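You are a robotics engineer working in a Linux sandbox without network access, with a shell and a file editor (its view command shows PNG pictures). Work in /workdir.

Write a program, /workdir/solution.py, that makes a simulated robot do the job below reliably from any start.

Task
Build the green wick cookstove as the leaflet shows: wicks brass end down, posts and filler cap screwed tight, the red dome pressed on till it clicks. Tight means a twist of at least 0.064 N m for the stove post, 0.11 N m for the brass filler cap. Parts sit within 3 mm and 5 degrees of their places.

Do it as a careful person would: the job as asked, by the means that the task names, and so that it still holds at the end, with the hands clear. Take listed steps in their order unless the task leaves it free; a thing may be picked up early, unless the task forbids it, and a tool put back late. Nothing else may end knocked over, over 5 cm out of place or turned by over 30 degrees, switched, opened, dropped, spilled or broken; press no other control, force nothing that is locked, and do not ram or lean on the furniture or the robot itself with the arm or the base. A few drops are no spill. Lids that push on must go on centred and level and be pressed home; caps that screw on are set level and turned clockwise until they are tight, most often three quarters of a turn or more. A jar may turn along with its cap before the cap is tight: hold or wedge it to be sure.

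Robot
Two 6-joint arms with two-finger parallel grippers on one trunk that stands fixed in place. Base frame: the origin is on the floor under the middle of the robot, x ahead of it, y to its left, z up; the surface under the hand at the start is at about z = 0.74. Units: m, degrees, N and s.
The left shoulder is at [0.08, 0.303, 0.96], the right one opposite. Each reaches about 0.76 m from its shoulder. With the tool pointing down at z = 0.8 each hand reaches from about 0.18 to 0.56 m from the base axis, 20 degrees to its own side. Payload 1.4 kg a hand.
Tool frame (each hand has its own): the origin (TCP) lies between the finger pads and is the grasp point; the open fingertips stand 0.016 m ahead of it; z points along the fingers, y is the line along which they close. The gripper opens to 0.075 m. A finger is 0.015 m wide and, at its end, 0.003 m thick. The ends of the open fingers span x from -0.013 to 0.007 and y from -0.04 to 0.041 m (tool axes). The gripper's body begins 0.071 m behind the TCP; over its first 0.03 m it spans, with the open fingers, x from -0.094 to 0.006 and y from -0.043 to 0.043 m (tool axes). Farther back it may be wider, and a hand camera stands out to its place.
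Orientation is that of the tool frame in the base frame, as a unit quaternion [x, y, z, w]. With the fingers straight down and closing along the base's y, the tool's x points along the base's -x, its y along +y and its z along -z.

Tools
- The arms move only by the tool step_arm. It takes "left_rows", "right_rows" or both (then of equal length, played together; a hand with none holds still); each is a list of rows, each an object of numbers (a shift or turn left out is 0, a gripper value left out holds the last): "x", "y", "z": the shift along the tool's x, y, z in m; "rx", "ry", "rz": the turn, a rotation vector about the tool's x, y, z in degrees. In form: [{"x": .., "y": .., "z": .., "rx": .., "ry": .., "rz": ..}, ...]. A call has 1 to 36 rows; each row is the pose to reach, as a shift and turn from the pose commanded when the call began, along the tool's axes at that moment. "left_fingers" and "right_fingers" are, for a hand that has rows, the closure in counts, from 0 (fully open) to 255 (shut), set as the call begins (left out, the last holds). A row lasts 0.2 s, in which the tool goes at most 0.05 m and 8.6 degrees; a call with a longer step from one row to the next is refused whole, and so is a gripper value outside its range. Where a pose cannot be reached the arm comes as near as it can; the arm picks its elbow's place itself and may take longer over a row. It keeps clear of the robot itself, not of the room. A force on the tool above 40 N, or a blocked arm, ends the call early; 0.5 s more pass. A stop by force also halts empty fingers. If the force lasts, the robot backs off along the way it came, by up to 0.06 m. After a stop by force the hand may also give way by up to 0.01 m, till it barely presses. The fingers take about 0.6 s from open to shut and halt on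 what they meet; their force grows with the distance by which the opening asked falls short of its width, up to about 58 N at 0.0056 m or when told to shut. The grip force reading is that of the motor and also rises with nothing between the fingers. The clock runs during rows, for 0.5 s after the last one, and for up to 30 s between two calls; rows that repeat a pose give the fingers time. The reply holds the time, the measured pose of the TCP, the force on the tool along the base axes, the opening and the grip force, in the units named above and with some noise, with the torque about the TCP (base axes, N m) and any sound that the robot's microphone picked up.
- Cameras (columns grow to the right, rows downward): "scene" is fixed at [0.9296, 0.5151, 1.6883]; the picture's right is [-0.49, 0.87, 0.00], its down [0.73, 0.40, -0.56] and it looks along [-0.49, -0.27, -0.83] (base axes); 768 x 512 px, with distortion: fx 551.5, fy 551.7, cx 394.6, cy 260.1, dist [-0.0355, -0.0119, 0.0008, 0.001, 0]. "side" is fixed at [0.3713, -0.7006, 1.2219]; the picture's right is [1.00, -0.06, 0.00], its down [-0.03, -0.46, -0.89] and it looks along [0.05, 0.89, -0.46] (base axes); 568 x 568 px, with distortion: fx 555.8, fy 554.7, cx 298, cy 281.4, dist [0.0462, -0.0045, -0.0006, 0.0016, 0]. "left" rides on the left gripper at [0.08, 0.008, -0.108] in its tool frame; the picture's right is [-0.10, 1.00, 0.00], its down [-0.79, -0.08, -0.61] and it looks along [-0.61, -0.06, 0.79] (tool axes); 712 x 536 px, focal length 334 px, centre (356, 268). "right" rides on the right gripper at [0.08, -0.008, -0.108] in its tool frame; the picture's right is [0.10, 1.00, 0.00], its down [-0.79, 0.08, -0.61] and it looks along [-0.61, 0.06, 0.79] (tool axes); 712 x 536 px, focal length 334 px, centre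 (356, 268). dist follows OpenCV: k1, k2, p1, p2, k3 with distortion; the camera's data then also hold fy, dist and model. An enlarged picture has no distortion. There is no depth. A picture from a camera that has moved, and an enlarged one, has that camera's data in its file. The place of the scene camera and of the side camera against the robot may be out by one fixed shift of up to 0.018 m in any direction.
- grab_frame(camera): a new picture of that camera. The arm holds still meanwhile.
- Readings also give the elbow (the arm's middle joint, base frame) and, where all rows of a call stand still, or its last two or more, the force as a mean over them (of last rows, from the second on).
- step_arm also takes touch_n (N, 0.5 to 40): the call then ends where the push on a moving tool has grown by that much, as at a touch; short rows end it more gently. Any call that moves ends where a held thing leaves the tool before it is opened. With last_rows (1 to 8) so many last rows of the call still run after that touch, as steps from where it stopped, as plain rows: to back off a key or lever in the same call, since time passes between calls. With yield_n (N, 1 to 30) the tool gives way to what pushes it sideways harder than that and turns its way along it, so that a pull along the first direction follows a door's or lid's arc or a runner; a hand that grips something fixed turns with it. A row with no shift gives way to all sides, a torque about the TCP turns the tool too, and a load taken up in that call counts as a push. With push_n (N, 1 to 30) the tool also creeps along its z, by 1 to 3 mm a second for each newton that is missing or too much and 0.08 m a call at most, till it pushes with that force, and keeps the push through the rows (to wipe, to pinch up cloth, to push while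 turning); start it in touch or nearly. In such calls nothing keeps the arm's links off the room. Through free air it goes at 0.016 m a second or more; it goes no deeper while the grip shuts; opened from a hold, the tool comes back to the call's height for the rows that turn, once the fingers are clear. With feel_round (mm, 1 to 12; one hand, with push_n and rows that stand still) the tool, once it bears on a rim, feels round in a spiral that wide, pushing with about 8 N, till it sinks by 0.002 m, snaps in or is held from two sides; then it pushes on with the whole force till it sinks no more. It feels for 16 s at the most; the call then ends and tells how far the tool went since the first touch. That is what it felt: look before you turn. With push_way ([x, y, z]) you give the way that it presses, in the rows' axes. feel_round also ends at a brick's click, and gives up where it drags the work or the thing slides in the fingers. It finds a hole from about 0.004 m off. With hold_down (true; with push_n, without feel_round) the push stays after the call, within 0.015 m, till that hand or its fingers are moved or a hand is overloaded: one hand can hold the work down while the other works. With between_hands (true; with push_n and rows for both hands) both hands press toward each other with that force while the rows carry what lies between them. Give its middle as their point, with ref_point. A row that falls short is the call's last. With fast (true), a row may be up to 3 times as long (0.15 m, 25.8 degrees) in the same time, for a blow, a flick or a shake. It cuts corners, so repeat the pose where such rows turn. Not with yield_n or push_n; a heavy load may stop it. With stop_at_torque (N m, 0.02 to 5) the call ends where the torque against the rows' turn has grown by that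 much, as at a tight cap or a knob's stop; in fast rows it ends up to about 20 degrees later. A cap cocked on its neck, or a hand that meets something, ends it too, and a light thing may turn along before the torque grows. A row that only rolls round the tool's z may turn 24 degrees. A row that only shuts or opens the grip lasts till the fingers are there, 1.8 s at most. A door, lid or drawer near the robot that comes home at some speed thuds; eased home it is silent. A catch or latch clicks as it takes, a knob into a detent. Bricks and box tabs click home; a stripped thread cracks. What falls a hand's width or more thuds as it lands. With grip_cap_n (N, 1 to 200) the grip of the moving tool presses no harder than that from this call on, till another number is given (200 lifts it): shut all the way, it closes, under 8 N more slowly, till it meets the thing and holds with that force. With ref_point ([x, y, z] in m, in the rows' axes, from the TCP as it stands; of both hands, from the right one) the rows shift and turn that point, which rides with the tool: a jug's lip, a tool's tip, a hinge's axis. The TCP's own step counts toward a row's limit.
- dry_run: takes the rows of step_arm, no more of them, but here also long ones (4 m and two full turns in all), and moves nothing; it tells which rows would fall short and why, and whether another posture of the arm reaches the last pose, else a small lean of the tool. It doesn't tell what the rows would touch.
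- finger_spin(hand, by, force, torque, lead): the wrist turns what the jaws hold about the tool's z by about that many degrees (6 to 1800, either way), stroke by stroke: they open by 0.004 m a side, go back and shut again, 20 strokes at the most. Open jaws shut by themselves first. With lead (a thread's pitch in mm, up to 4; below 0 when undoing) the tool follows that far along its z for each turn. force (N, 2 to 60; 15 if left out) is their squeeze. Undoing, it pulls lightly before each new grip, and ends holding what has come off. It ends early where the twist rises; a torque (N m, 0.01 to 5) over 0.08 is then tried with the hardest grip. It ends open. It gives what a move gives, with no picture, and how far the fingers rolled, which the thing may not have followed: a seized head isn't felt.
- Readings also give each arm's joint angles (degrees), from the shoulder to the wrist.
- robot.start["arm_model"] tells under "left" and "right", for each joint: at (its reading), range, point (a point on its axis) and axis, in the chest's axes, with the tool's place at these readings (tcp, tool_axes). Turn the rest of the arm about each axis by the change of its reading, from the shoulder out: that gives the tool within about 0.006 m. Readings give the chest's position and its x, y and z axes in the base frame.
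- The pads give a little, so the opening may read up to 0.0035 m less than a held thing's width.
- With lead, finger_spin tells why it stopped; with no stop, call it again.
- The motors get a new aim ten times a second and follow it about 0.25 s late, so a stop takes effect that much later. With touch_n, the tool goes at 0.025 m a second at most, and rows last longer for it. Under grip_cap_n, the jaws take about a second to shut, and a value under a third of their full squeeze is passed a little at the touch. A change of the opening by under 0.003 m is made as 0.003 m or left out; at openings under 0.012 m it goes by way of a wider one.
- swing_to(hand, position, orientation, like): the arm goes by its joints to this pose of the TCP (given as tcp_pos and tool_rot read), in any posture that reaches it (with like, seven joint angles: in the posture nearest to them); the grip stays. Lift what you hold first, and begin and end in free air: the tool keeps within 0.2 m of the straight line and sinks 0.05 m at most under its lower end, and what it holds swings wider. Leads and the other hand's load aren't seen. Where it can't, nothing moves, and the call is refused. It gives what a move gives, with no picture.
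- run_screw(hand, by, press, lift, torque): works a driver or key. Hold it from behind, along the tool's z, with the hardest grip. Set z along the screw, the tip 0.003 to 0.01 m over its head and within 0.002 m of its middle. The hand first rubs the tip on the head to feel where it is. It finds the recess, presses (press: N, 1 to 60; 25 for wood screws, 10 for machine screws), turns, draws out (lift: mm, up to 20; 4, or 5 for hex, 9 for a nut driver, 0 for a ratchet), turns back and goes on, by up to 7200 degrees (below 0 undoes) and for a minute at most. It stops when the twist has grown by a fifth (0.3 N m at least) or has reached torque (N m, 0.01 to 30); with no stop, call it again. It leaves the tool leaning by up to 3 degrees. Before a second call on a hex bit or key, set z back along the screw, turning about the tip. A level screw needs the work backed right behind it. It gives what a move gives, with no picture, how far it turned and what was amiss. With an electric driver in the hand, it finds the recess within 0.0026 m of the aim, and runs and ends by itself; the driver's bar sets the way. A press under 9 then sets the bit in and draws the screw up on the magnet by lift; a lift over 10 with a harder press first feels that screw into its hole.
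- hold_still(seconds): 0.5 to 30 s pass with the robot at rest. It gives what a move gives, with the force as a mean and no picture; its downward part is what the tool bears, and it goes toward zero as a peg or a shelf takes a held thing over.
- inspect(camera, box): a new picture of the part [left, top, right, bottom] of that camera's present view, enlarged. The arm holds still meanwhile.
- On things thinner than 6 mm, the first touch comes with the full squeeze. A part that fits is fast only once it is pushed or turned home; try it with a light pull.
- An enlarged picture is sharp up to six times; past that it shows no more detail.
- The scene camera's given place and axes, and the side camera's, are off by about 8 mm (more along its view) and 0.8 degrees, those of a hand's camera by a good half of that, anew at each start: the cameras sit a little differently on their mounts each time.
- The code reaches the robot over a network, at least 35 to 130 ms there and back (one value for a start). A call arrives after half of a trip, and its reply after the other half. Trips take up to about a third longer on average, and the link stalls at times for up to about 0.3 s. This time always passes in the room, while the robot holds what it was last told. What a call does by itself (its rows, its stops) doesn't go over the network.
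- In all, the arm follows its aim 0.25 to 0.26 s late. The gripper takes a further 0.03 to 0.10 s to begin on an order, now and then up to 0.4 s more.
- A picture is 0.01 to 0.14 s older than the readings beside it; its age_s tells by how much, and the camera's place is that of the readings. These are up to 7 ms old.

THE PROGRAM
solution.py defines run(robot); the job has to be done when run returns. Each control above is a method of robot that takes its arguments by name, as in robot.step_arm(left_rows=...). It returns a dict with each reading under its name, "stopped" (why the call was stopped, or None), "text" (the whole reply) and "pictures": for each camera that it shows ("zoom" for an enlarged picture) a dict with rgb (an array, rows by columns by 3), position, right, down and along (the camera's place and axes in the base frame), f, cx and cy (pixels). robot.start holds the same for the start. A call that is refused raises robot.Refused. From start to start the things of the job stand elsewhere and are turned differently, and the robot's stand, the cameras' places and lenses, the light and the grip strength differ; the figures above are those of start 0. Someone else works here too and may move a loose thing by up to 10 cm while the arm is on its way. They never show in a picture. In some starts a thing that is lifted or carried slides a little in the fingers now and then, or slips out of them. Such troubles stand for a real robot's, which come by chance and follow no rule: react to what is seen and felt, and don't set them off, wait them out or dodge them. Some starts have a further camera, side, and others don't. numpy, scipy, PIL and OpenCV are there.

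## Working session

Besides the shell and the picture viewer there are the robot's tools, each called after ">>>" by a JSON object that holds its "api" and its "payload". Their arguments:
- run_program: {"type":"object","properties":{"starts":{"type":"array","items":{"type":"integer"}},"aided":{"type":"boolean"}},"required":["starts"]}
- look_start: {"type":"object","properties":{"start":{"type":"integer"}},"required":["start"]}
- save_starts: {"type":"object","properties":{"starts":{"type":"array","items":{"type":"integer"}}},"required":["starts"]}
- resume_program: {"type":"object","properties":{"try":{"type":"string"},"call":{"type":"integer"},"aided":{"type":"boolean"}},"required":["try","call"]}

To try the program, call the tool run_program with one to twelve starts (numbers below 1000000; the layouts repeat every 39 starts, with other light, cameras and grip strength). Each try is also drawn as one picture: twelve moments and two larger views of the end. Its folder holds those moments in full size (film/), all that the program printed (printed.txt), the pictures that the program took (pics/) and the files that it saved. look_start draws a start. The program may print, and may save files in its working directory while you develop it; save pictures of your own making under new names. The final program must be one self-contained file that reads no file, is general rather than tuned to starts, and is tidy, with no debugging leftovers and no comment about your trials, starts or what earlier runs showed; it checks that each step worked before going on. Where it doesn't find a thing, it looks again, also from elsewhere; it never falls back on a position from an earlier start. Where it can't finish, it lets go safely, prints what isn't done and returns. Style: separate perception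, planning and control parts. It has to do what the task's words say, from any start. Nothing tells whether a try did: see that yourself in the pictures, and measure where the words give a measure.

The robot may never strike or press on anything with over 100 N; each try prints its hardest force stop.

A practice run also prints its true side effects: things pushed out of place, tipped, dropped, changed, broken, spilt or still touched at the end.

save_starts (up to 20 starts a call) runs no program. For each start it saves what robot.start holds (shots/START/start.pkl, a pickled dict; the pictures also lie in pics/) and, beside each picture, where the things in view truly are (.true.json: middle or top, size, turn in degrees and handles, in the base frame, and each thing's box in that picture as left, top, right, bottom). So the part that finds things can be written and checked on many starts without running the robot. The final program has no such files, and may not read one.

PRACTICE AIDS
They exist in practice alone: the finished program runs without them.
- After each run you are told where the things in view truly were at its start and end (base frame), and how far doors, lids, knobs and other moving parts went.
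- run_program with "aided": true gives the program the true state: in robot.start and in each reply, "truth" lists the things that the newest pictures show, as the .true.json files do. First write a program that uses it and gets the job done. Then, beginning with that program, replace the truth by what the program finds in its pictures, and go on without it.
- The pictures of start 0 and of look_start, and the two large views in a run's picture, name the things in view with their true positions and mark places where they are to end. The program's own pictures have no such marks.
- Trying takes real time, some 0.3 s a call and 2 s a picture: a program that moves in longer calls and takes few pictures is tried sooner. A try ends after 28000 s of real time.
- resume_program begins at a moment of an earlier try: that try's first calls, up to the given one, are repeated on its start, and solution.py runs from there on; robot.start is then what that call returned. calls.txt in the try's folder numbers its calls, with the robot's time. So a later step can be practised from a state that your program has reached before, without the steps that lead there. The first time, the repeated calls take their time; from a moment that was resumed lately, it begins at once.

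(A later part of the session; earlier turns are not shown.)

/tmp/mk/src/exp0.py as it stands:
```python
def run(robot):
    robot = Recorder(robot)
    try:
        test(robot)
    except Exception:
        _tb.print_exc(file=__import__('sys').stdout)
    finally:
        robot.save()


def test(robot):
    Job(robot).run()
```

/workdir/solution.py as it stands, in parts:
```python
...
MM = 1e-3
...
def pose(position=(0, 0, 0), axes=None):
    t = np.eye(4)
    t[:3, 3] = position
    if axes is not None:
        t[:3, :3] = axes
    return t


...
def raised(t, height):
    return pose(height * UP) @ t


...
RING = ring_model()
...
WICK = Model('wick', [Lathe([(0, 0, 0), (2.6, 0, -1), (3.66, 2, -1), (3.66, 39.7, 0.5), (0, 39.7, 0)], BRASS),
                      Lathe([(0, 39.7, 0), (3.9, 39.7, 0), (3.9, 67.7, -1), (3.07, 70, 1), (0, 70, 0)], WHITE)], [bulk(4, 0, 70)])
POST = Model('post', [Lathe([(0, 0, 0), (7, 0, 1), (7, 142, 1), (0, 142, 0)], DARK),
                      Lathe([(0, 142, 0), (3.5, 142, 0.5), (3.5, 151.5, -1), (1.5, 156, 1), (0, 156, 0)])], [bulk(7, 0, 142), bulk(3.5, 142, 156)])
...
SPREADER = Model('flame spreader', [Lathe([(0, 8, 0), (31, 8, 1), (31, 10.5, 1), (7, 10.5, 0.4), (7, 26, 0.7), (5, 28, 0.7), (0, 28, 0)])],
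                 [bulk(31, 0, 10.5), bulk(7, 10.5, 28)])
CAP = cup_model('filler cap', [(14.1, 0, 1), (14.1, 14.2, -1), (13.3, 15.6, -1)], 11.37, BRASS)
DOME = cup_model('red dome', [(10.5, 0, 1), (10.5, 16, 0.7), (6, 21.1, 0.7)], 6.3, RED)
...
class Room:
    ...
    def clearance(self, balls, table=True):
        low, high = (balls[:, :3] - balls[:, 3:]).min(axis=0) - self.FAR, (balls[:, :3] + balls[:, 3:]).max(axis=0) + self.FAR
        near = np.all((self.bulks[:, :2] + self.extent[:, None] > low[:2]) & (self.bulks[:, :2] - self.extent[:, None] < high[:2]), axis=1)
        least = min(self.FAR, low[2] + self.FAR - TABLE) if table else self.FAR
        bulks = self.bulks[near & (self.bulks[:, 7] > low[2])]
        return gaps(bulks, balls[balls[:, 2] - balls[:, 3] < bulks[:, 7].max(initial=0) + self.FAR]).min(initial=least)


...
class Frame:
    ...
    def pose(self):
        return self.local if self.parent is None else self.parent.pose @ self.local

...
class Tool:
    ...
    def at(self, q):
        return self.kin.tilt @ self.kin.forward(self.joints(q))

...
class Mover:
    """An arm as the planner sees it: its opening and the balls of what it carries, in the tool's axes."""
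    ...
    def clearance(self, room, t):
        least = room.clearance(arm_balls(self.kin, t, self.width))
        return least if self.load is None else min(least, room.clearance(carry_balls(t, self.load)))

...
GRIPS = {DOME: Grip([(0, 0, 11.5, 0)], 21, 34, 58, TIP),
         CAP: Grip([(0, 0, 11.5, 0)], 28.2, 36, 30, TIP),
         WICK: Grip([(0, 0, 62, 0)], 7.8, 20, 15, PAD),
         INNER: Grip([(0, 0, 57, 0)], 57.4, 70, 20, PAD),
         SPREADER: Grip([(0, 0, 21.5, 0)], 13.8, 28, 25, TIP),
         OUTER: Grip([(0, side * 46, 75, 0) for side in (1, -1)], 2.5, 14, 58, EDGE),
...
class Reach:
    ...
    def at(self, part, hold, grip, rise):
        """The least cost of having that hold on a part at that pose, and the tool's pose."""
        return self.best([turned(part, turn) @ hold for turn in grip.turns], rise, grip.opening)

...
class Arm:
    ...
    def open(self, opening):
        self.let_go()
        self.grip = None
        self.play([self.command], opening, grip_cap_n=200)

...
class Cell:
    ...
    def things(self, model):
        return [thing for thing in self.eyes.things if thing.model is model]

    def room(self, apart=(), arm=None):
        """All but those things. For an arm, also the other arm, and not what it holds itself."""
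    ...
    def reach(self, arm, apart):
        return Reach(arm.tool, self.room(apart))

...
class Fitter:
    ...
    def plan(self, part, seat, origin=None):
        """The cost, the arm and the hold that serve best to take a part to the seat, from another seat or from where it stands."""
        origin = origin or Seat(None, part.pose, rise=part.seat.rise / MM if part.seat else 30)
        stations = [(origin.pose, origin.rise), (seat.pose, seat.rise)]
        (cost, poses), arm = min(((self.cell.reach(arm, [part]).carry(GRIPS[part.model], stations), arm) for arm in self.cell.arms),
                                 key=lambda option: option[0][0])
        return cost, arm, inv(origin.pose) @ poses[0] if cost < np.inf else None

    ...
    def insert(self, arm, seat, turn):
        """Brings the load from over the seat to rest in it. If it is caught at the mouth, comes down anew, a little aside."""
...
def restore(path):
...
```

```bash
cd /workdir && cat src/work.py src/devrec.py src/exp0.py; cat mock.py | head -150
```

```text
from arm import *


class Cell:
    """The robot at its table: moves the arms clear of all that is known, and looks for things."""
    LOOSE = (SHIELD, RING, WICK_BLOCK, POST_BLOCK, OUTER, INNER, SPREADER, DOME, CAP)
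    LOOKOUTS = [np.array([x, y, TABLE]) for x in (0.38, 0.64) for y in (-0.35, -0.05, 0.25, 0.55)]

    def __init__(self, robot):
        self.robot, self.belief = robot, Belief()
        self.arms = [Arm(robot, side, self.belief) for side in ('left', 'right')]
        self.eyes = Eyes(self.belief, self.arms)
        self.tank, self.layout, self.fixed = None, None, []

    def partner(self, arm):
        return self.arms[arm is self.arms[0]]

    def nearest_first(self, point):
        """The arms, the empty one first, or else the one nearer to the point."""
        return sorted(self.arms, key=lambda arm: (arm.load is not None, np.linalg.norm(point - arm.kin.base)))

    def things(self, model):
        return [thing for thing in self.eyes.things if thing.model is model]

    def room(self, apart=(), arm=None):
        """All but those things. For an arm, also the other arm, and not what it holds itself."""
        many = [TRUNK] + [bulks_at(o.model, o.pose) for o in self.eyes.things if o not in apart and not (arm and o is arm.load)]
        if self.layout is None:
            many.append([bulk(0, 0, 1e3 * TABLE + 170, (550, 150), half=(350, 800))])
        if arm is not None:
            other = self.partner(arm)
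            many.append(arm_bulks(other.kin, other.pose, other.width))
        return Room(many)

    def mover(self, arm, width=None):
        return arm.mover(width, None if arm.load is None else carry_balls(arm.load.local, skin(arm.load.model)))

    def reach(self, arm, apart):
        return Reach(arm.tool, self.room(apart))

    def reaches(self, apart):
        return {arm.side: self.reach(arm, apart) for arm in self.arms}

    def arm(self, side):
        return self.arms[side == 'right']

    def visit(self, arm, goals, opening=None, wander=False):
        """Takes the hand to the first of the goals that there is a way to. Tells whether there was one."""
        mover, room = self.mover(arm, max(arm.width, opening or 0)), self.room(arm=arm)
        for poses in filter(None, (mover.route(room, arm.pose, goal, wander) for goal in goals)):
            arm.watching = None
            if arm.go(*poses, pace=0.02 if wander else 0.046, opening=opening):
                arm.command = blend(arm.command, arm.read, 0.2)
                return True
            debug('arm', 'STOPPED', arm, poses[-1])
            if arm.stopped:
                raise Trouble(f'the {arm.side} arm met something')
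        return False

    def travel(self, arm, goals, opening=None):
        """Takes the hand to one of the goals, if need be after parking the other arm."""
        if not (self.visit(arm, goals, opening) or self.park(self.partner(arm)) and self.visit(arm, goals, opening)
                or self.visit(arm, goals, opening, wander=True)):
            debug('travel', arm, goals[-1], None, self)
            raise Trouble(f'there is no way for the {arm.side} arm')

    def park(self, arm):
        goals = [pose([0.27, 0.56 * arm.kin.sign, z], tool_axes(45 * arm.kin.sign, 30)) for z in (1.06, 1.1)]
        return np.linalg.norm((arm.pose - goals[0])[:3, 3]) < 0.05 or self.visit(arm, goals) or self.visit(arm, goals[:1], wander=True)

    def face(self, arm, point, distance, suits=lambda t: True, **wish):
        """Takes the hand to where its camera shows the point."""
        vantages = itertools.islice(self.mover(arm).vantages(self.room(arm=arm), point, distance, **wish), 80)
        return self.visit(arm, itertools.islice(filter(suits, vantages), 6))

    def onlookers(self, arm, part, points, every):
        """The arm, its partner if that can be brought to watch these points of the part from the side, and else or also
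        every fixed camera that shows them."""
        partner, middle = self.partner(arm), points.mean(axis=0)
        suits = lambda t: self.eyes.shows(partner, apply(t, CAMERA), points, part)
        if partner.watching is None or np.linalg.norm(partner.watching - middle) > 0.08 or not suits(partner.pose):
            partner.watching = middle if self.face(partner, middle, 0.32, suits, lean=35) else None
        sources = [arm] if partner.watching is None else [arm, partner]
        fixed = self.fixed if every or partner.watching is None else []
        return sources + [source for source in fixed if self.eyes.shows(source, source.camera.pose[:3, 3], points, part)]

    def overview(self, arm, stands):
        """Pictures of the table from high up, each with the joint angles it was taken at."""
        shots = []
        for x, y, z, heading, lean in stands:
            goal = pose([x, y * arm.kin.sign, z], tool_axes(heading * arm.kin.sign, lean))
            if self.visit(arm, [goal]) or self.park(self.partner(arm)) and self.visit(arm, [goal]):
                shots.append((self.eyes.view(arm), arm, arm.tool.q))
        return shots

    def learn_arm(self, arm):
        """Looks at the tank from several sides, which tells the errors of the arm's joints."""
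        tank, seen, fingers = self.tank, 0, False
        for distance, lean, veer in ((0.26, 20, 0), (0.22, 15, 60), (0.30, 45, 15), (0.22, 15, -60), (0.34, 5, 0), (0.26, 35, -30), (0.26, 35, 30)):
            if seen < 4 and self.face(arm, apply(tank.pose, TANK.middle), distance, lean=lean, veer=veer):
                view = self.eyes.view(arm)
                fingers = fingers or self.eyes.observe_fingers(view, arm)
                if seen == 0 and arm is self.arms[0]:
                    t = self.eyes.appraise(view, TANK, tank.pose, spread(20, 2.5), [tank])[1]
                    tank.correct(np.radians([0, 0, 0, 0, 0, wrap(bearing(t[:3, 0]) - bearing(tank.pose[:3, 0]))]))
                seen += self.eyes.observe([view], tank).good
        if seen < 3:
            raise Trouble('the tank does not show clearly')

    def learn_fixed_cameras(self):
        """Measures where the fixed cameras stand against the tank, and takes on those that show it clearly."""
        for name in ('scene', 'side'):
            if name in self.robot.start['pictures']:
                source = FixedCamera(self.robot, name, self.belief)
                points = cube(apply(self.tank.pose, TANK.middle), 0.18)
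                self.fixed += [source] * int(self.eyes.look([source], [self.tank], points)[self.tank].score > GOOD_FIT)

    def enrol(self, model, place):
        """Takes note of a thing on the table and of the parts that stand in it."""
        thing = self.eyes.add(model, place, STANDING)
        part, holes, play = STOCK.get(model, (None, (), 0))
        for at in holes:
            seat = Seat(thing, pose(np.r_[at, HOLE_FLOOR] * MM), depth=model.height / MM - HOLE_FLOOR, rise=52, play=play)
            stock = self.eyes.add(part, seat.local, spread([play, play, 0.2], [2 * play, 2 * play, 0.1]), thing)
            stock.seat = stock.home = seat

    def survey(self):
        """Finds the tank, learns both arms on it and then finds all the parts."""
        left, right = self.arms
        shots = self.overview(right, [(0.32, 0.14, 1.02, -10, 7), (0.38, 0.22, 1.08, -10, 26)])
        self.park(right)
        shots += self.overview(left, [(0.32, 0.48, 1.02, 10, 7), (0.40, 0.42, 1.08, 5, 26), (0.34, 0.16, 1.02, -10, 9)])
        place = self.eyes.search([view for view, _, _ in shots], TANK, covariance=spread(15, 2.5))
        if place is None:
            place = self.hunt(TANK, self.LOOKOUTS, covariance=spread(15, 2.5))
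        self.tank = self.eyes.add(TANK, place, spread([25, 25, 0.5], [0.1, 0.1, 5]))
        self.learn_arm(left)
        self.park(left)
        self.learn_fixed_cameras()
        self.learn_arm(right)
        for view, arm, q in shots:
            view.camera = arm.tool.at(q) @ arm.camera.local
        for model in self.LOOSE:
            place = self.eyes.search([view for view, _, _ in shots], model)
            if place is not None:
                self.enrol(model, place)
        for model in self.LOOSE:
            if not self.things(model):
                self.enrol(model, self.hunt(model, self.LOOKOUTS))
        self.layout = Layout(self.eyes.things)

    def scan(self, spots):
        """Pictures of one spot of the table after another, each with the corners of the stretch that it shows."""
        for spot in spots:
            for arm in self.nearest_first(spot):
                if self.face(arm, spot, 0.38, lean=20) or self.park(self.partner(arm)) and self.face(arm, spot, 0.38, lean=20):
                    yield self.eyes.view(arm), spot[:2] - 0.22, spot[:2] + 0.22

    def hunt(self, model, spots, **options):
        """Looks round those spots till it finds such a thing standing. Returns its pose."""
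        for view, low, high in self.scan(spots):
            place = self.eyes.search([view], model, low, high, **options)
            if place is not None:
                return place
        raise Trouble(f'the {model.name} is not to be seen')

    def viewpoints(self, thing, most=3):
        """Brings an empty hand's camera to one side of the thing after another. Yields that arm."""
        middle, top = apply(thing.pose, thing.model.middle), outline(thing)[outline(thing)[:, 2].argmax()]
        for (lean, veer), arm in itertools.product(((25, 0), (45, 40), (45, -40)), self.nearest_first(middle)):
            suits = lambda t: self.eyes.shows(arm, apply(t, CAMERA), cube(top, 0.002), thing)
            if most and arm.load is None and self.face(arm, middle, 0.26, suits, lean=lean, veer=veer):
                most -= 1
                yield arm

    def spot(self, thing):
        """Looks from one side after another till a thing, and what it stands on, show where they should be. Tells whether they did."""
        things = [o for o in (thing.parent, thing) if isinstance(o, Thing)]
        for arm in self.viewpoints(thing):
            self.eyes.doubt(*things, share=0.7)
            if all(fit.good for fit in self.eyes.look([arm], things, widely=things).values()):
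                return True
        return False

    def confirm(self, part, place):
        """Whether close looks from two sides agree on how a dropped part rests at that place."""
        self.belief.reset(part, place, None, LYING)
        made_out = False
        for arm in self.viewpoints(part, 4):
            if made_out and self.eyes.look([arm], [part])[part].score > GOOD_FIT + 0.1:
                return True
            if made_out:
                self.belief.reset(part, place, None, LYING)
            made_out = self.eyes.make_out(arm, part)
        return False

    def find_again(self, thing):
        """Looks for a thing that is not where it was: round that place first, then all over the table."""
        last, thing.seat = np.r_[thing.pose[:2, 3], TABLE], None
        spots = [last] + sorted(self.LOOKOUTS, key=lambda spot: np.linalg.norm(spot - last))
        if thing.model in FALLEN_MARKS:
            places = (t for view, low, high in self.scan(spots) for t in self.eyes.search_dropped(view, thing, low, high)[:2])
            if not any(self.confirm(thing, place) for place in itertools.islice(places, 8)):
                raise Trouble(f'the {thing.model.name} is not to be seen')
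        else:
            self.belief.reset(thing, self.hunt(thing.model, spots, apart=[o for o in self.eyes.things if o.rides_on(thing)]), None, STANDING)
        debug('FOUND AGAIN', thing.model.name, thing.pose[:3, 3] * 1e3, thing.pose[:3, 2], last[:2] * 1e3)
import pickle as _pickle, time as _time, traceback as _tb
np.set_printoptions(precision=2, suppress=True, linewidth=220)
U = np.r_[[1e3] * 3, [57.3] * 3]
REC = None
BUDGET = 1700
T0 = _time.time()
_DEV = open('dev.txt', 'w')


def dev(*a):
    print(*a, file=_DEV, flush=True)


class Recorder:
    """Development only: logs every call."""
    def __init__(self, robot):
        global REC
        REC = self
        self._r = robot
        self.start = robot.start
        self.Refused = robot.Refused
        self.log = []
        self.n = 0
        self.truth = robot.start.get('truth', [])
        with open('start.pkl', 'wb') as f: _pickle.dump(robot.start, f)

    def __getattr__(self, name):
        if name.startswith('_'): raise AttributeError(name)
        f = getattr(self._r, name)
        def call(**kw):
            if self.n > BUDGET: raise SystemExit('call budget')
            r = f(**kw)
            self.n += 1
            self.truth = r.get('truth', self.truth)
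            self.log.append((name, kw, {k: v for k, v in r.items() if k != 'pictures'},
                             {c: {k: v for k, v in p.items() if k != 'rgb'} for c, p in r.get('pictures', {}).items()}))
            return r
        return call

    def note(self, tag, data):
        self.log.append(('note', tag, data, None))

    def save(self):
        with open('log.pkl', 'wb') as f:
            _pickle.dump(self.log, f)


def extra(A):
    return [l for l in A.text.split('\n') if not l.startswith(('left_', 'right_', 'chest', 'clock', 'left joints', 'right joints'))]


def debug(tag, *a):
    n = '[%d %.0f %.0f]' % (REC.n, _time.process_time(), _time.time() - T0) if REC else ''
    if tag == 'observe':
        thing, view, fit = a
        t = inv(view.camera) @ thing.pose
        dev(n, 'obs', thing.model.name, 'fix' if view.frame.parent is None else 'own' if thing.parent is view.frame.parent else 'L' if view.frame.parent.kin.sign > 0 else 'R', 'f%.0f' % view.picture.f, '%.2f/%.2f n%d' % (fit.score, fit.ends, fit.count), offset(t, fit.pose) * U)
        if REC: REC.note('observe', dict(n=REC.n, name=thing.model.name, expect=t, fit=fit.pose, score=fit.score, camera=view.camera, screens=[s[1] for s in view.screens]))
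    elif tag == 'fingers':
        dev(n, 'fingers %.2f' % a[2].score, a[2].pose[:3, 3] * 1e3)
    elif tag == 'search':
        dev(n, 'search', a[0].name, ' | '.join('%.2f %.2f (%.0f %.0f)' % (o[0], r[1], *r[2][:2, 3] * 1e3) for o, r in zip(a[1], a[2])))
    elif tag == 'travel':
        if a[2] is None:
            dev(n, 'NO ROUTE', a[0].side, a[0].pose[:3, 3], a[1][:3, 3])
            if REC: checkpoint('noroute', (a[3], a[0], a[1]), 'nr_')
    elif tag == 'arm':
        A, t = a[1], a[2] if len(a) > 2 else None
        dev(n, a[0], 'w%.1f' % (A.width * 1e3), 'F', A.force, 'T', A.torque, '' if t is None else np.r_[A.pose[:3, 3] - t[:3, 3], rotvec(A.pose[:3, :3] @ t[:3, :3].T)] * U, A.stopped or '', extra(A) or '')
    elif tag == 'rel':
        A, seat = a[1], a[2]; p = A.load.pose
        dev(n, a[0], 'miss', np.r_[p[:3, 3] - seat.pose[:3, 3], p[:2, 2]] * U[:5], 'F', A.force, 'w%.1f' % (A.width * 1e3), (A.stopped or '')[:60], extra(A) or '')
    elif tag == 'exception':
        dev(n, 'EXCEPTION', _tb.format_exc())
    elif tag == 'checkpoint':
        if REC: checkpoint(a[0], a[1])
    elif tag == 'truth':
        if REC and REC.truth: dev(n, 'truth', [(t['name'], t['centre'], t['yaw'], t['tilt']) for t in REC.truth if 'tank' in t['name'] or a[0].split()[-1] in t['name'] and t['centre'][2] > 0.79 and a[0] != 'wick'])
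    else:
        dev(n, tag, *a)


def checkpoint(name, state, stem='ck_'):
    """Development only: saves the program's state, to resume from this call."""
    class P(_pickle.Pickler):
        def persistent_id(self, o):
            if o is REC: return 'robot'
            if isinstance(o, Model): return 'model:' + o.name
            if isinstance(o, Grip): return 'grip:' + next(m.name for m, g in GRIPS.items() if g is o)
            if isinstance(o, type) and globals().get(o.__name__) is o and o.__module__ == Cell.__module__: return 'class:' + o.__name__
    with open(stem + '%d.pkl' % REC.n, 'wb') as f: P(f).dump((REC.n, state))
    dev('CHECKPOINT', name, REC.n)


def restore(path):
    models = {m.name: m for m in globals().values() if isinstance(m, Model)}
    class Un(_pickle.Unpickler):
        def persistent_load(self, k):
            return REC if k == 'robot' else models[k[6:]] if k[:6] == 'model:' else GRIPS[models[k[5:]]] if k[:5] == 'grip:' else globals()[k[6:]]
    n, state = Un(open(path, 'rb')).load()
    if REC: REC.n = n
    return state
def run(robot):
    robot = Recorder(robot)
    try:
        test(robot)
    except (Exception, SystemExit):
        _tb.print_exc(file=__import__('sys').stdout)
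    finally:
        robot.save()


def test(robot):
    Job(robot).run()
# offline kinematic mock: python mock.py START... (perfect perception; prints plans, troubles, collisions)
import sys,os,time,pickle,importlib.util,numpy as np
from build import build
src=build(); S=type(sys)('sol'); sys.modules['sol']=S
OUT=[]; VERB='-v' in sys.argv
def debug(tag,*a):
    if tag in('PLAN','TWIST','TROUBLE','TOW','STAGE','TOWED','HANDOVER') or (tag=='travel' and a[2] is None):
        OUT.append((tag,)+a)
        if VERB: print(tag,*(a if tag!='travel' else (a[0].side,a[0].pose[:3,3],a[1][:3,3])),flush=True)
S.debug=debug; S.U=np.r_[[1e3]*3,[57.3]*3]
open('/tmp/mock_%d.py'%os.getpid(),'w').write(src)
exec(compile(src,'/tmp/mock_%d.py'%os.getpid(),'exec'),S.__dict__)
from sol import *
np.set_printoptions(precision=3,suppress=True,linewidth=200)
M={m.name:m for m in vars(S).values() if isinstance(m,Model)}
L=pickle.load(open('/workdir/v/layouts.pkl','rb'))
class Robot:
    Refused=KeyboardInterrupt
    def __init__(s):
        s.K={k:Kinematics(k) for k in('left','right')}; s.cmd={'left':pose([.3,.34,1.03],tool_axes(0,0)),'right':pose([.274,-.0075,.98],tool_axes(0,0))}
        s.w={k:.075 for k in s.K}; s.now=dict(s.cmd); s.fz=0; s.tz=0; s.job=None; s.seat=None; s.turned={}; s.rows=s.calls=s.pics=0; s.worst=[]
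        s.start=s.reply(); s.start['pictures']={k:s.pic(k) for k in s.K}
    def pic(s,k,box=None):
        t=s.now[k]@s.K[k].camera_mount(); f,cx,cy=334,356,268
        if box is not None: z=712/(box[2]-box[0]); f,cx,cy=f*z,(cx-box[0])*z,(cy-box[1])*z
        return dict(rgb=np.zeros((536,712,3),np.uint8),f=f,cx=cx,cy=cy,position=t[:3,3],right=t[:3,0],down=t[:3,1],along=t[:3,2])
    def reply(s,text='',stopped=None):
        r=dict(text=text,stopped=stopped)
        for k,K in s.K.items():
            q=K.inverse(s.now[k])[0]
            r.update({k+'_tcp_pos':s.now[k][:3,3],k+'_joint angles':[-K.sign*q[0],q[1],0,q[2],q[3],90+K.sign*q[4],K.sign*q[5]],k+'_grip_width':s.w[k],k+'_wrist_force':[0,0,s.fz],k+'_ft_torque':[0,0,s.tz]})
        return r
    def grab_frame(s,camera): s.pics+=1; return dict(pictures={camera:s.pic(camera)})
    def inspect(s,camera,box): s.pics+=1; return dict(pictures={'zoom':s.pic(camera,box)})
    def step_arm(s,**o):
        k='left' if 'left_rows' in o else 'right'; K=s.K[k]; cell=s.job.cell; A=next(a for a in cell.arms if a.side==k); s.calls+=1; s.rows+=len(o[k+'_rows'])+2.5
        if k+'_fingers' in o: s.w[k]=A.grip.thickness if o[k+'_fingers']==255 else .075*(1-o[k+'_fingers']/255)
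        c0=last=s.cmd[k]; text=''; stopped=None; s.fz=s.tz=0
        gripped=[] if A.grip is None else [min([t for t in cell.eyes.things if A.grip in [GRIPS.get(t.model)]+HITCHES.get(t.model,[])],key=lambda t:np.linalg.norm(outline(t)-A.pose[:3,3],axis=1).min())]
        room=cell.room(gripped); B=cell.partner(A); bb=arm_balls(B.kin,B.pose,s.w[B.side])[::3]
        assert 1<=len(o[k+'_rows'])<=36
        for w in o[k+'_rows']:
            t=nudge(c0,np.r_[[w['x'],w['y'],w['z']],np.radians([w['rx'],w['ry'],w['rz']])]); d=offset(last,t)
            assert np.linalg.norm(d[:3])<.05*(3 if o.get('fast') else 1) and np.degrees(np.linalg.norm(d[3:]))<8.6*(3 if o.get('fast') else 1),d
            q,sl=K.inverse(t)
            if sl<0 or np.any(q<K.LOW-2) or np.any(q>K.HIGH+2): text='out of reach'; OUT.append(('REACH',k,sl,q)); break
            last=t; ab=arm_balls(K,A.tool.at(q),s.w[k]); c=room.clearance(ab)
            if c<-0.001: OUT.append(('HIT',k,round(c*1e3,1),t[:3,3])); S.debug('HIT',k,t)
            c=(np.linalg.norm(ab[::3,None,:3]-bb[:,:3],axis=2)-ab[::3,3:]-bb[:,3]).min()
            if c<0.01: OUT.append(('ARMS',k,round(c*1e3,1)))
        s.cmd[k]=s.now[k]=last
        if A.load is not None and s.seat is not None:
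            aside,h,_=s.seat.miss(A.tool.at(K.inverse(last)[0])@A.load.local)
            if aside<.004 and h<s.seat.rest: s.fz=(s.seat.rest-h)*1000; s.now[k]=raised(last,s.seat.rest-h); text='snap' if s.fz>4.2 else ''
        if A.load is None and A.grip is not None and gripped[0].model in THREADS:
            p=gripped[0]; s.turned[p]=s.turned.get(p,0)-np.degrees(rotvec(last[:3,:3]@c0[:3,:3].T)[2])
            if s.turned[p]>THREADS[p.model][1]: s.tz=.3; p.local[2,3]=p.seat.local[2,3]
        return s.reply(text,stopped)
def survey(cell):
    l=L[cell.robot.n]; cell.tank=cell.eyes.add(TANK,l['tank'].copy(),STANDING)
    for m in cell.LOOSE: cell.enrol(m,l[m.name].copy())
    cell.layout=Layout(cell.eyes.things)
    for a in cell.arms[::-1]: cell.park(a)
def observe(eyes,views,thing,widely=False):
    n=max(len(visible_edges(v.picture,thing.model.solids,inv(v.camera)@thing.pose,eyes.screens(v,thing.model,thing.pose,[thing]))) for v in views)
    return Fit(thing.pose,score=.8*(n>=15),count=n)
def hunt(cell,model,spots,apart=(),**o):
    for arm in sorted(cell.arms,key=lambda arm:(arm.load is not None,np.linalg.norm(spots[0]-arm.kin.base))):
        if cell.face(arm,spots[0],0.38,lean=20): break
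    return standing(next(t for t in apart if t.model is model).pose)
place=Fitter.place
def placing(f,arm,seat):
    f.cell.robot.seat=seat
    try: return place(f,arm,seat)
    finally: f.cell.robot.seat=None
Arm.loaded=lambda a,t,p,f:a.as_read(raised(t,f[2]/1e4))
Eyes.follow_slide=lambda *a:None
Cell.survey=survey; Eyes.observe=observe; Cell.hunt=hunt; Fitter.place=placing
def start(i):
    r=Robot(); r.n=i%39; r.job=j=Job(r); OUT.clear()
    if i>=39:
        g=np.random.default_rng(i)
        for a in j.cell.arms:
            e=g.multivariate_normal(np.zeros(15),a.tool.covariance())*.8; e[6:12]=0; a.tool.correct(e)
    return j
def report(i,j,t0):
    r=j.cell.robot; t=j.cell.tank.pose; s=[]
    plans={}
    for o in OUT:
        if o[0]=='PLAN': plans[o[1]]=max(plans.get(o[1],0),o[4]) if o[1]=='wick' else (plans[o[1]]+'/' if o[1] in plans else '')+o[2][0].upper()+str(o[4])
    print('%2d'%i,'(%d)'%(i%39),'done',len(j.done),'tank %.0f %.0f %.0f in %.0f'%(t[0,3]*1e3,t[1,3]*1e3,bearing(t[:3,0]),j.cell.layout.inset(t[None,:2,3])[0]*1e3),
      'tow',''.join(o[1][0]+str(o[4]) for o in OUT if o[0]=='TOW'),'HANDOVER'*any(o[0]=='HANDOVER' for o in OUT),'stage',''.join(o[1].split()[-1][0] for o in OUT if o[0]=='STAGE'),
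      'lean',' '.join('%s%s'%(k.split()[0][0] if 'sleeve' in k else k.split()[-1][:2],v) for k,v in plans.items()),
      'twist',' '.join('%d/%d%s'%(o[3],o[5],'!'*bool(o[6])) for o in OUT if o[0]=='TWIST'),'calls %d pics %d %.0fs cpu %.0f'%(r.calls,r.pics,r.rows*.2,time.time()-t0),flush=True)
    bad=[o for o in OUT if o[0] in('TROUBLE','HIT','ARMS','REACH')]; seen={}
    for o in bad: seen.setdefault((o[0],str(o[1])),[]).append(o)
    for k,v in seen.items(): print('     ',len(v),'x',*min(v,key=lambda o:o[2] if len(o)>2 else 0),flush=True)
if __name__=='__main__':
    for i in [int(a) for a in sys.argv[1:] if a[0]!='-']:
        t0=time.time(); j=start(i)
        if '-a' in sys.argv: j.assemble=lambda:0
        j.run(); report(i,j,t0)
```

```bash
cd /workdir && cat > t85.py <<'E'
import os,sys; os.chdir('/tmp'); sys.path.insert(0,'/workdir')
import types,pickle,numpy as np
src=open('/workdir/runs/041_start211/solution.py').read(); S=types.ModuleType('<run_path>'); sys.modules['<run_path>']=S; exec(compile(src,'sol','exec'),S.__dict__); globals().update({k:v for k,v in S.__dict__.items() if k[0]!='_'})
job=restore('/workdir/runs/041_start211/ck_248.pkl'); c=job.cell; f=job.fitter
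for model in (CAP,DOME,SPREADER,RING,WICK,POST):
  part=c.things(model)[0]; seat=job.seats[model][0]
  cost,arm,hold=f.plan(part,seat)
  if arm is None or hold is None: print(model.name,'none'); continue
  m=Mover(arm.tool,GRIPS[model].opening); room=c.room([part]); R=c.reach(arm,[part])
  print(model.name,cost,'clear at take %.1f'%(m.clearance(room,part.pose@hold)*1e3))
  for dz in (0,1,2,3,3.4,4,5,6,8):
    h=raised(hold,-dz*MM)
    print('  ',dz,'seat %.2f'%R.at(seat.pose,h,GRIPS[model],seat.rise)[0],'rest %.2f'%R.at(raised(seat.pose,seat.rest),h,GRIPS[model],seat.rise)[0],'table %.2f'%R.at(part.pose,h,GRIPS[model],0.03)[0])
E
python t85.py; grep -h ' held ' runs/04[01]*/dev.txt runs/037*/dev.txt | wc -l;  for r in runs/04[01]* runs/037*; do echo $r; grep -B1 ' held ' $r/dev.txt | grep -v '^--' | paste - - | awk '{print}' | sed 's/.*obs \([a-z ]*\) own.*held/\1/' | grep -v wick ; done
```

```text
filler cap 1.2616249789576637 clear at take 3.6
   0 seat 0.74 rest 0.65 table 0.37
   1 seat 0.75 rest 0.67 table 0.41
   2 seat 0.80 rest 0.68 table 0.45
   3 seat inf rest 0.71 table 0.59
   3.4 seat inf rest 0.73 table inf
   4 seat inf rest 0.74 table inf
   5 seat inf rest 0.75 table inf
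   6 seat inf rest 0.80 table inf
   8 seat inf rest inf table inf
red dome 0.635429442898163 clear at take 3.1
   0 seat 0.30 rest 0.23 table 0.31
   1 seat 0.32 rest 0.25 table 0.34
   2 seat 0.43 rest 0.27 table 0.45
   3 seat inf rest 0.30 table inf
   3.4 seat inf rest 0.30 table inf
   4 seat inf rest 0.32 table inf
   5 seat inf rest 0.43 table inf
   6 seat inf rest inf table inf
   8 seat inf rest inf table inf
flame spreader 0.30102630923952517 clear at take 14.2
   0 seat 0.07 rest 0.07 table 0.08
   1 seat 0.07 rest 0.07 table 0.08
   2 seat 0.07 rest 0.07 table 0.09
   3 seat 0.07 rest 0.07 table 0.09
   3.4 seat 0.07 rest 0.07 table 0.10
   4 seat 0.06 rest 0.06 table 0.10
   5 seat 0.06 rest 0.06 table 0.11
   6 seat 0.06 rest 0.06 table 0.12
   8 seat 0.06 rest 0.06 table 0.16
pot ring none
wick 0.45957715523833054 clear at take 19.2
   0 seat 0.38 rest 0.38 table 0.05
   1 seat 0.45 rest 0.45 table 0.05
   2 seat 0.56 rest 0.56 table 0.05
   3 seat 0.71 rest 0.71 table 0.05
   3.4 seat 0.79 rest 0.79 table 0.05
   4 seat inf rest inf table 0.05
   5 seat inf rest inf table 0.05
   6 seat inf rest inf table 0.05
   8 seat inf rest inf table 0.05
post 0.46742487022866813 clear at take 11.2
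   0 seat 0.21 rest 0.25 table 0.10
   1 seat 0.20 rest 0.23 table 0.11
   2 seat 0.19 rest 0.22 table 0.11
   3 seat 0.18 rest 0.21 table 0.12
   3.4 seat 0.18 rest 0.20 table 0.12
   4 seat 0.17 rest 0.20 table 0.12
   5 seat 0.17 rest 0.19 table 0.13
   6 seat 0.16 rest 0.18 table 0.14
   8 seat 0.15 rest 0.16 table 0.15
94
runs/040_start182
flame spreader [-0.69  0.15  1.77 -0.18  0.09 -0.12]
red dome [ 0.04 -0.11  0.66  0.07  0.14  0.01]
filler cap [-1.76 -1.19 -0.37 -0.23  0.1  -0.14]
red dome [-0.82  0.55 -0.58  0.49  0.17 -0.04]
filler cap [-1.93 -1.46  0.08 -0.08 -0.63 -0.17]
inner sleeve [-0.42 -0.61  2.08 -0.2   0.06 -0.24]
flame spreader [-1.02  0.38  1.18 -0.12 -0.01 -0.26]
outer sleeve [ 7.67  3.12  1.27  1.38 -0.6  -4.91]
post [ 0.24  0.21  0.59 -0.12  0.01  0.03]
post [-0.04  0.2  -0.06 -0.52 -0.3   0.09]
post [ 0.08 -0.55  2.05 -0.6  -0.09  0.16]
heat shield [ 7.42  0.22  2.28  0.42 -0.64 -3.22]
pot ring [-0.58  0.56 -0.17 -0.22 -0.   -0.08]
runs/040_start187
flame spreader [-0.35 -0.02 -0.26 -0.15 -0.11  0.  ]
red dome [-0.61 -0.06  1.25  0.13  0.05 -0.07]
red dome [ 0.21 -0.56  0.73  0.09 -0.22 -0.16]
filler cap [-0.59 -0.14  0.97  1.03 -0.34  0.2 ]
inner sleeve [-2.2  -1.29 -3.61 -0.27  0.7   0.24]
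flame spreader [ 0.41 -0.49  1.15 -0.04  0.06 -0.1 ]
outer sleeve [ 1.71  0.75  1.98 -0.64 -1.13  0.82]
outer sleeve [ 7.29  4.48  1.87  1.15  0.25 -7.4 ]
post [ 0.67 -0.3   0.55 -0.24 -0.38  0.06]
post [-0.36 -0.01  1.38 -0.07  0.1  -0.1 ]
post [ 0.71 -0.17  0.98  0.02 -0.23 -0.29]
post [ 0.26  0.21  0.87  0.09 -0.28  0.18]
post [ 0.82  0.48  0.11 -0.14 -0.52 -0.12]
heat shield [ 4.52 -2.95  0.77 -1.3  -0.3  -2.6 ]
pot ring [ 1.07 -0.13  1.66  0.02 -0.04  0.19]
runs/041_start211
flame spreader [-1.29  0.29  0.79 -0.17  0.05 -0.15]
flame spreader [-0.91  0.14  0.36 -0.12 -0.   -0.28]
red dome [-0.3  -0.01  0.78 -0.32  0.32 -0.1 ]
filler cap [ 0.64  0.54  0.6   0.54 -0.61 -0.05]
red dome [-0.97 -0.55  1.96 -0.35  0.5   0.12]
filler cap [ 0.54 -0.19  3.41 -0.92 -0.55  0.03]
runs/041_start230
flame spreader [-0.36  0.04 -1.13  0.06  0.21 -0.19]
red dome [-0.08  0.11  0.5   0.    0.4  -0.21]
filler cap [ 0.33 -0.81  0.11 -0.71 -0.07  0.33]
inner sleeve [-2.45 -0.58  0.56 -0.02  0.5   0.35]
flame spreader [-1.71  0.94 -0.01  0.04  0.01  0.12]
outer sleeve [ 6.06 -0.41  6.87  0.76 -0.42 -1.08]
post [ 0.13 -1.71  1.37 -0.3  -0.01  0.04]
post [ 2.09  1.18 -2.09  0.31  0.43 -0.23]
post [-0.33  8.1  -0.64  3.8   0.31  0.07]
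post [-0.39 -1.45  0.87 -0.27  0.29 -0.22]
heat shield [ 2.81 -3.88 -0.87 -0.63  0.43 -4.21]
pot ring [ 0.46 -0.1   1.53 -0.19 -0.14  0.19]
runs/037_start104
flame spreader [-0.71  0.01  1.14 -0.01  0.07 -0.1 ]
red dome [-0.29 -0.13  1.27  0.23  0.34 -0.04]
filler cap [ 0.56  0.57  1.5  -0.01  0.19  0.04]
red dome [ 0.78 -0.78  1.4  -0.28  0.21  0.12]
filler cap [-0.3  -0.08  0.75  1.01 -0.28 -0.19]
inner sleeve [-0.08 -0.38  1.51  0.04  0.08 -0.07]
flame spreader [-0.9   0.08  0.27 -0.11 -0.22 -0.39]
outer sleeve [ 5.7   0.83  3.9   0.44 -0.66 -2.96]
post [ 3.39  6.66  1.12  2.89 -1.6   0.01]
post [-0.8   1.29 -0.22  0.29  0.17 -0.28]
post [ 0.42  0.2   0.13 -0.31 -0.57  0.21]
heat shield [ 6.53 -0.37  1.03  0.23 -0.29 -4.28]
pot ring [-0.79  0.44 -0.32 -0.06  0.24 -0.04]
runs/037_start148
flame spreader [ 0.8  -0.26  0.32 -0.06  0.14  0.05]
red dome [-0.29  0.15  2.65 -0.2  -0.3   0.01]
red dome [-0.11  0.08  1.51  0.39  0.4  -0.24]
```

```bash
cd /workdir && grep -H 'TROUBLE' runs/0[234]*/dev.txt | sed 's/runs\///; s/\/dev.txt//' | awk '{k=$1; sub(/:.*/,"",k); m=$0; sub(/.*TROUBLE/,"",m); n=$1; sub(/.*\[/,"",n); if(!((k m) in s)){s[k m]=1; print k, n, m}}' | head -60; sed -n 1,60p src/belief.py; grep -n 'home\|rides_on\|def fallen' src/*.py | grep -v exp
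```

```text
023_start0 539  the post block is not where it should be
024_start30 66  the tank is not where it should be
024_start30 73  the post has moved
024_start36 40  there is no way for the right arm
027_start21 290  the fingers missed the heat shield
027_start21 418  the heat shield does not go into its place
027_start21 537  the pot ring is not where it should be
028_start2 028_start2:TROUBLE  the tank has moved
029_start3 486  the inner sleeve is not where it should be
029_start3 962  the heat shield slipped out of the fingers
029_start4 589  the post is not where it should be
031_start12 33  the flame spreader is not where it should be
031_start6 33  the flame spreader is not where it should be
032_start12 156  the post is not where it should be
034_start70 340  the tank has moved
034_start70 745  the pot ring is not where it should be
035_start109 112  the red dome is not where it should be
035_start109 535  the inner sleeve has moved
035_start109 1046  the post is not where it should be
035_start65 171  the fingers do not get round the red dome
035_start65 863  the post is not where it should be
036_start109 81  the inner sleeve has moved
037_start148 126  the red dome slipped out of the fingers
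037_start148 135  no arm can take the red dome to its place
039_start148 44  the flame spreader slipped out of the fingers
039_start148 143  the red dome is not where it should be
039_start148 254  the red dome does not go into its place
039_start148 1082  the filler cap is not where it should be
039_start148 1261  the filler cap does not go into its place
039_start148 2220  the wick block is not where it should be
039_start148 2234  no arm can take the wick to its place
039_start4 92  the red dome is not where it should be
039_start4 180  the filler cap is not where it should be
039_start4 361  the filler cap does not go into its place
039_start4 1236  the wick is not where it should be
041_start211 37  the flame spreader is not where it should be
041_start211 259  the filler cap cannot be put down as it is held
from vision import *
from scipy.linalg import block_diag


class Frame:
    """A pose that rides on a parent frame, or stands in the base frame."""

    def __init__(self, local, parent=None):
        self.local, self.parent, self.slot = local, parent, None

    @property
    def pose(self):
        return self.local if self.parent is None else self.parent.pose @ self.local

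    def twists(self, size):
        """How the frame moves in the base frame with each of the unknowns."""
        twists = np.zeros((6, size)) if self.parent is None else self.parent.twists(size)
        twists[:, self.slot] += carry(self.pose)
        return twists

    def correct(self, step):
        self.local = nudge(self.local, step)


class Thing(Frame):
    def __init__(self, model, local, parent=None):
        super().__init__(local, parent)
        self.model, self.seat, self.home = model, None, None

    @property
    def fallen(self):
        return self.parent is None and self.pose[2, 2] < 0.9

    def rides_on(self, other):
        return self is other or isinstance(self.parent, Thing) and self.parent.rides_on(other)


class Tool:
    """An arm's tool frame. The joints read wrong by a lasting error and by one that changes as they turn (degrees), and by
    as much as shifts the tool a fixed way (m). That shift about makes up for the lasting error in the arm's rest posture.
    The whole arm is also tilted a little about its shoulder."""
    LASTING = np.array([0.6, 0.6, 0.6, 2.5, 2.5, 2.5])
    PASSING = np.array([0.1, 0.17, 0.2, 0.3, 0.22, 0.22])
    MEMORY = np.array([0.5, 25.0, 30.0, 30.0, 10.0, 10.0])
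    REST = np.array([0.0, 10.0, 100.0, 70.0, 0.0, 0.0])

    def __init__(self, kin, q):
        self.kin, self.q, self.slot = kin, q, None
        self.lasting, self.passing, self.shift = np.zeros(6), np.zeros(6), np.zeros(3)
        self.pose = self.at(q)

    def covariance(self):
        """What is known of the errors beforehand."""
        causes = np.diag(np.r_[self.LASTING, self.PASSING, [2.5 * MM] * 3])
        causes[12:, :6] = -self.kin.rates(self.REST)[:, :3].T * np.radians(self.LASTING)
        return causes @ causes.T

    def drift(self, q):
        return self.kin.shifting(q) @ self.shift

src/belief.py:28:        self.model, self.seat, self.home = model, None, None
src/belief.py:31:    def fallen(self):
src/belief.py:34:    def rides_on(self, other):
src/belief.py:35:        return self is other or isinstance(self.parent, Thing) and self.parent.rides_on(other)
src/fitter.py:322:            cost, *move = Righting(part, [seat, part.home], spots, self.cell.reaches([part])).move()
src/fitter.py:412:        """Screws a part that rests on its thread down till it is home and two strokes running find it tight."""
src/fitter.py:442:            raise Trouble(f'the {part.model.name} is tight but not home')
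src/staging.py:65:        return np.concatenate([TRUNK] + [bulks_at(o.model, o.pose) for o in self.things if not any(map(o.rides_on, apart))])
src/work.py:125:            stock.seat = stock.home = seat
src/work.py:206:            self.belief.reset(thing, self.hunt(thing.model, spots, apart=[o for o in self.eyes.things if o.rides_on(thing)]), None, STANDING)
```

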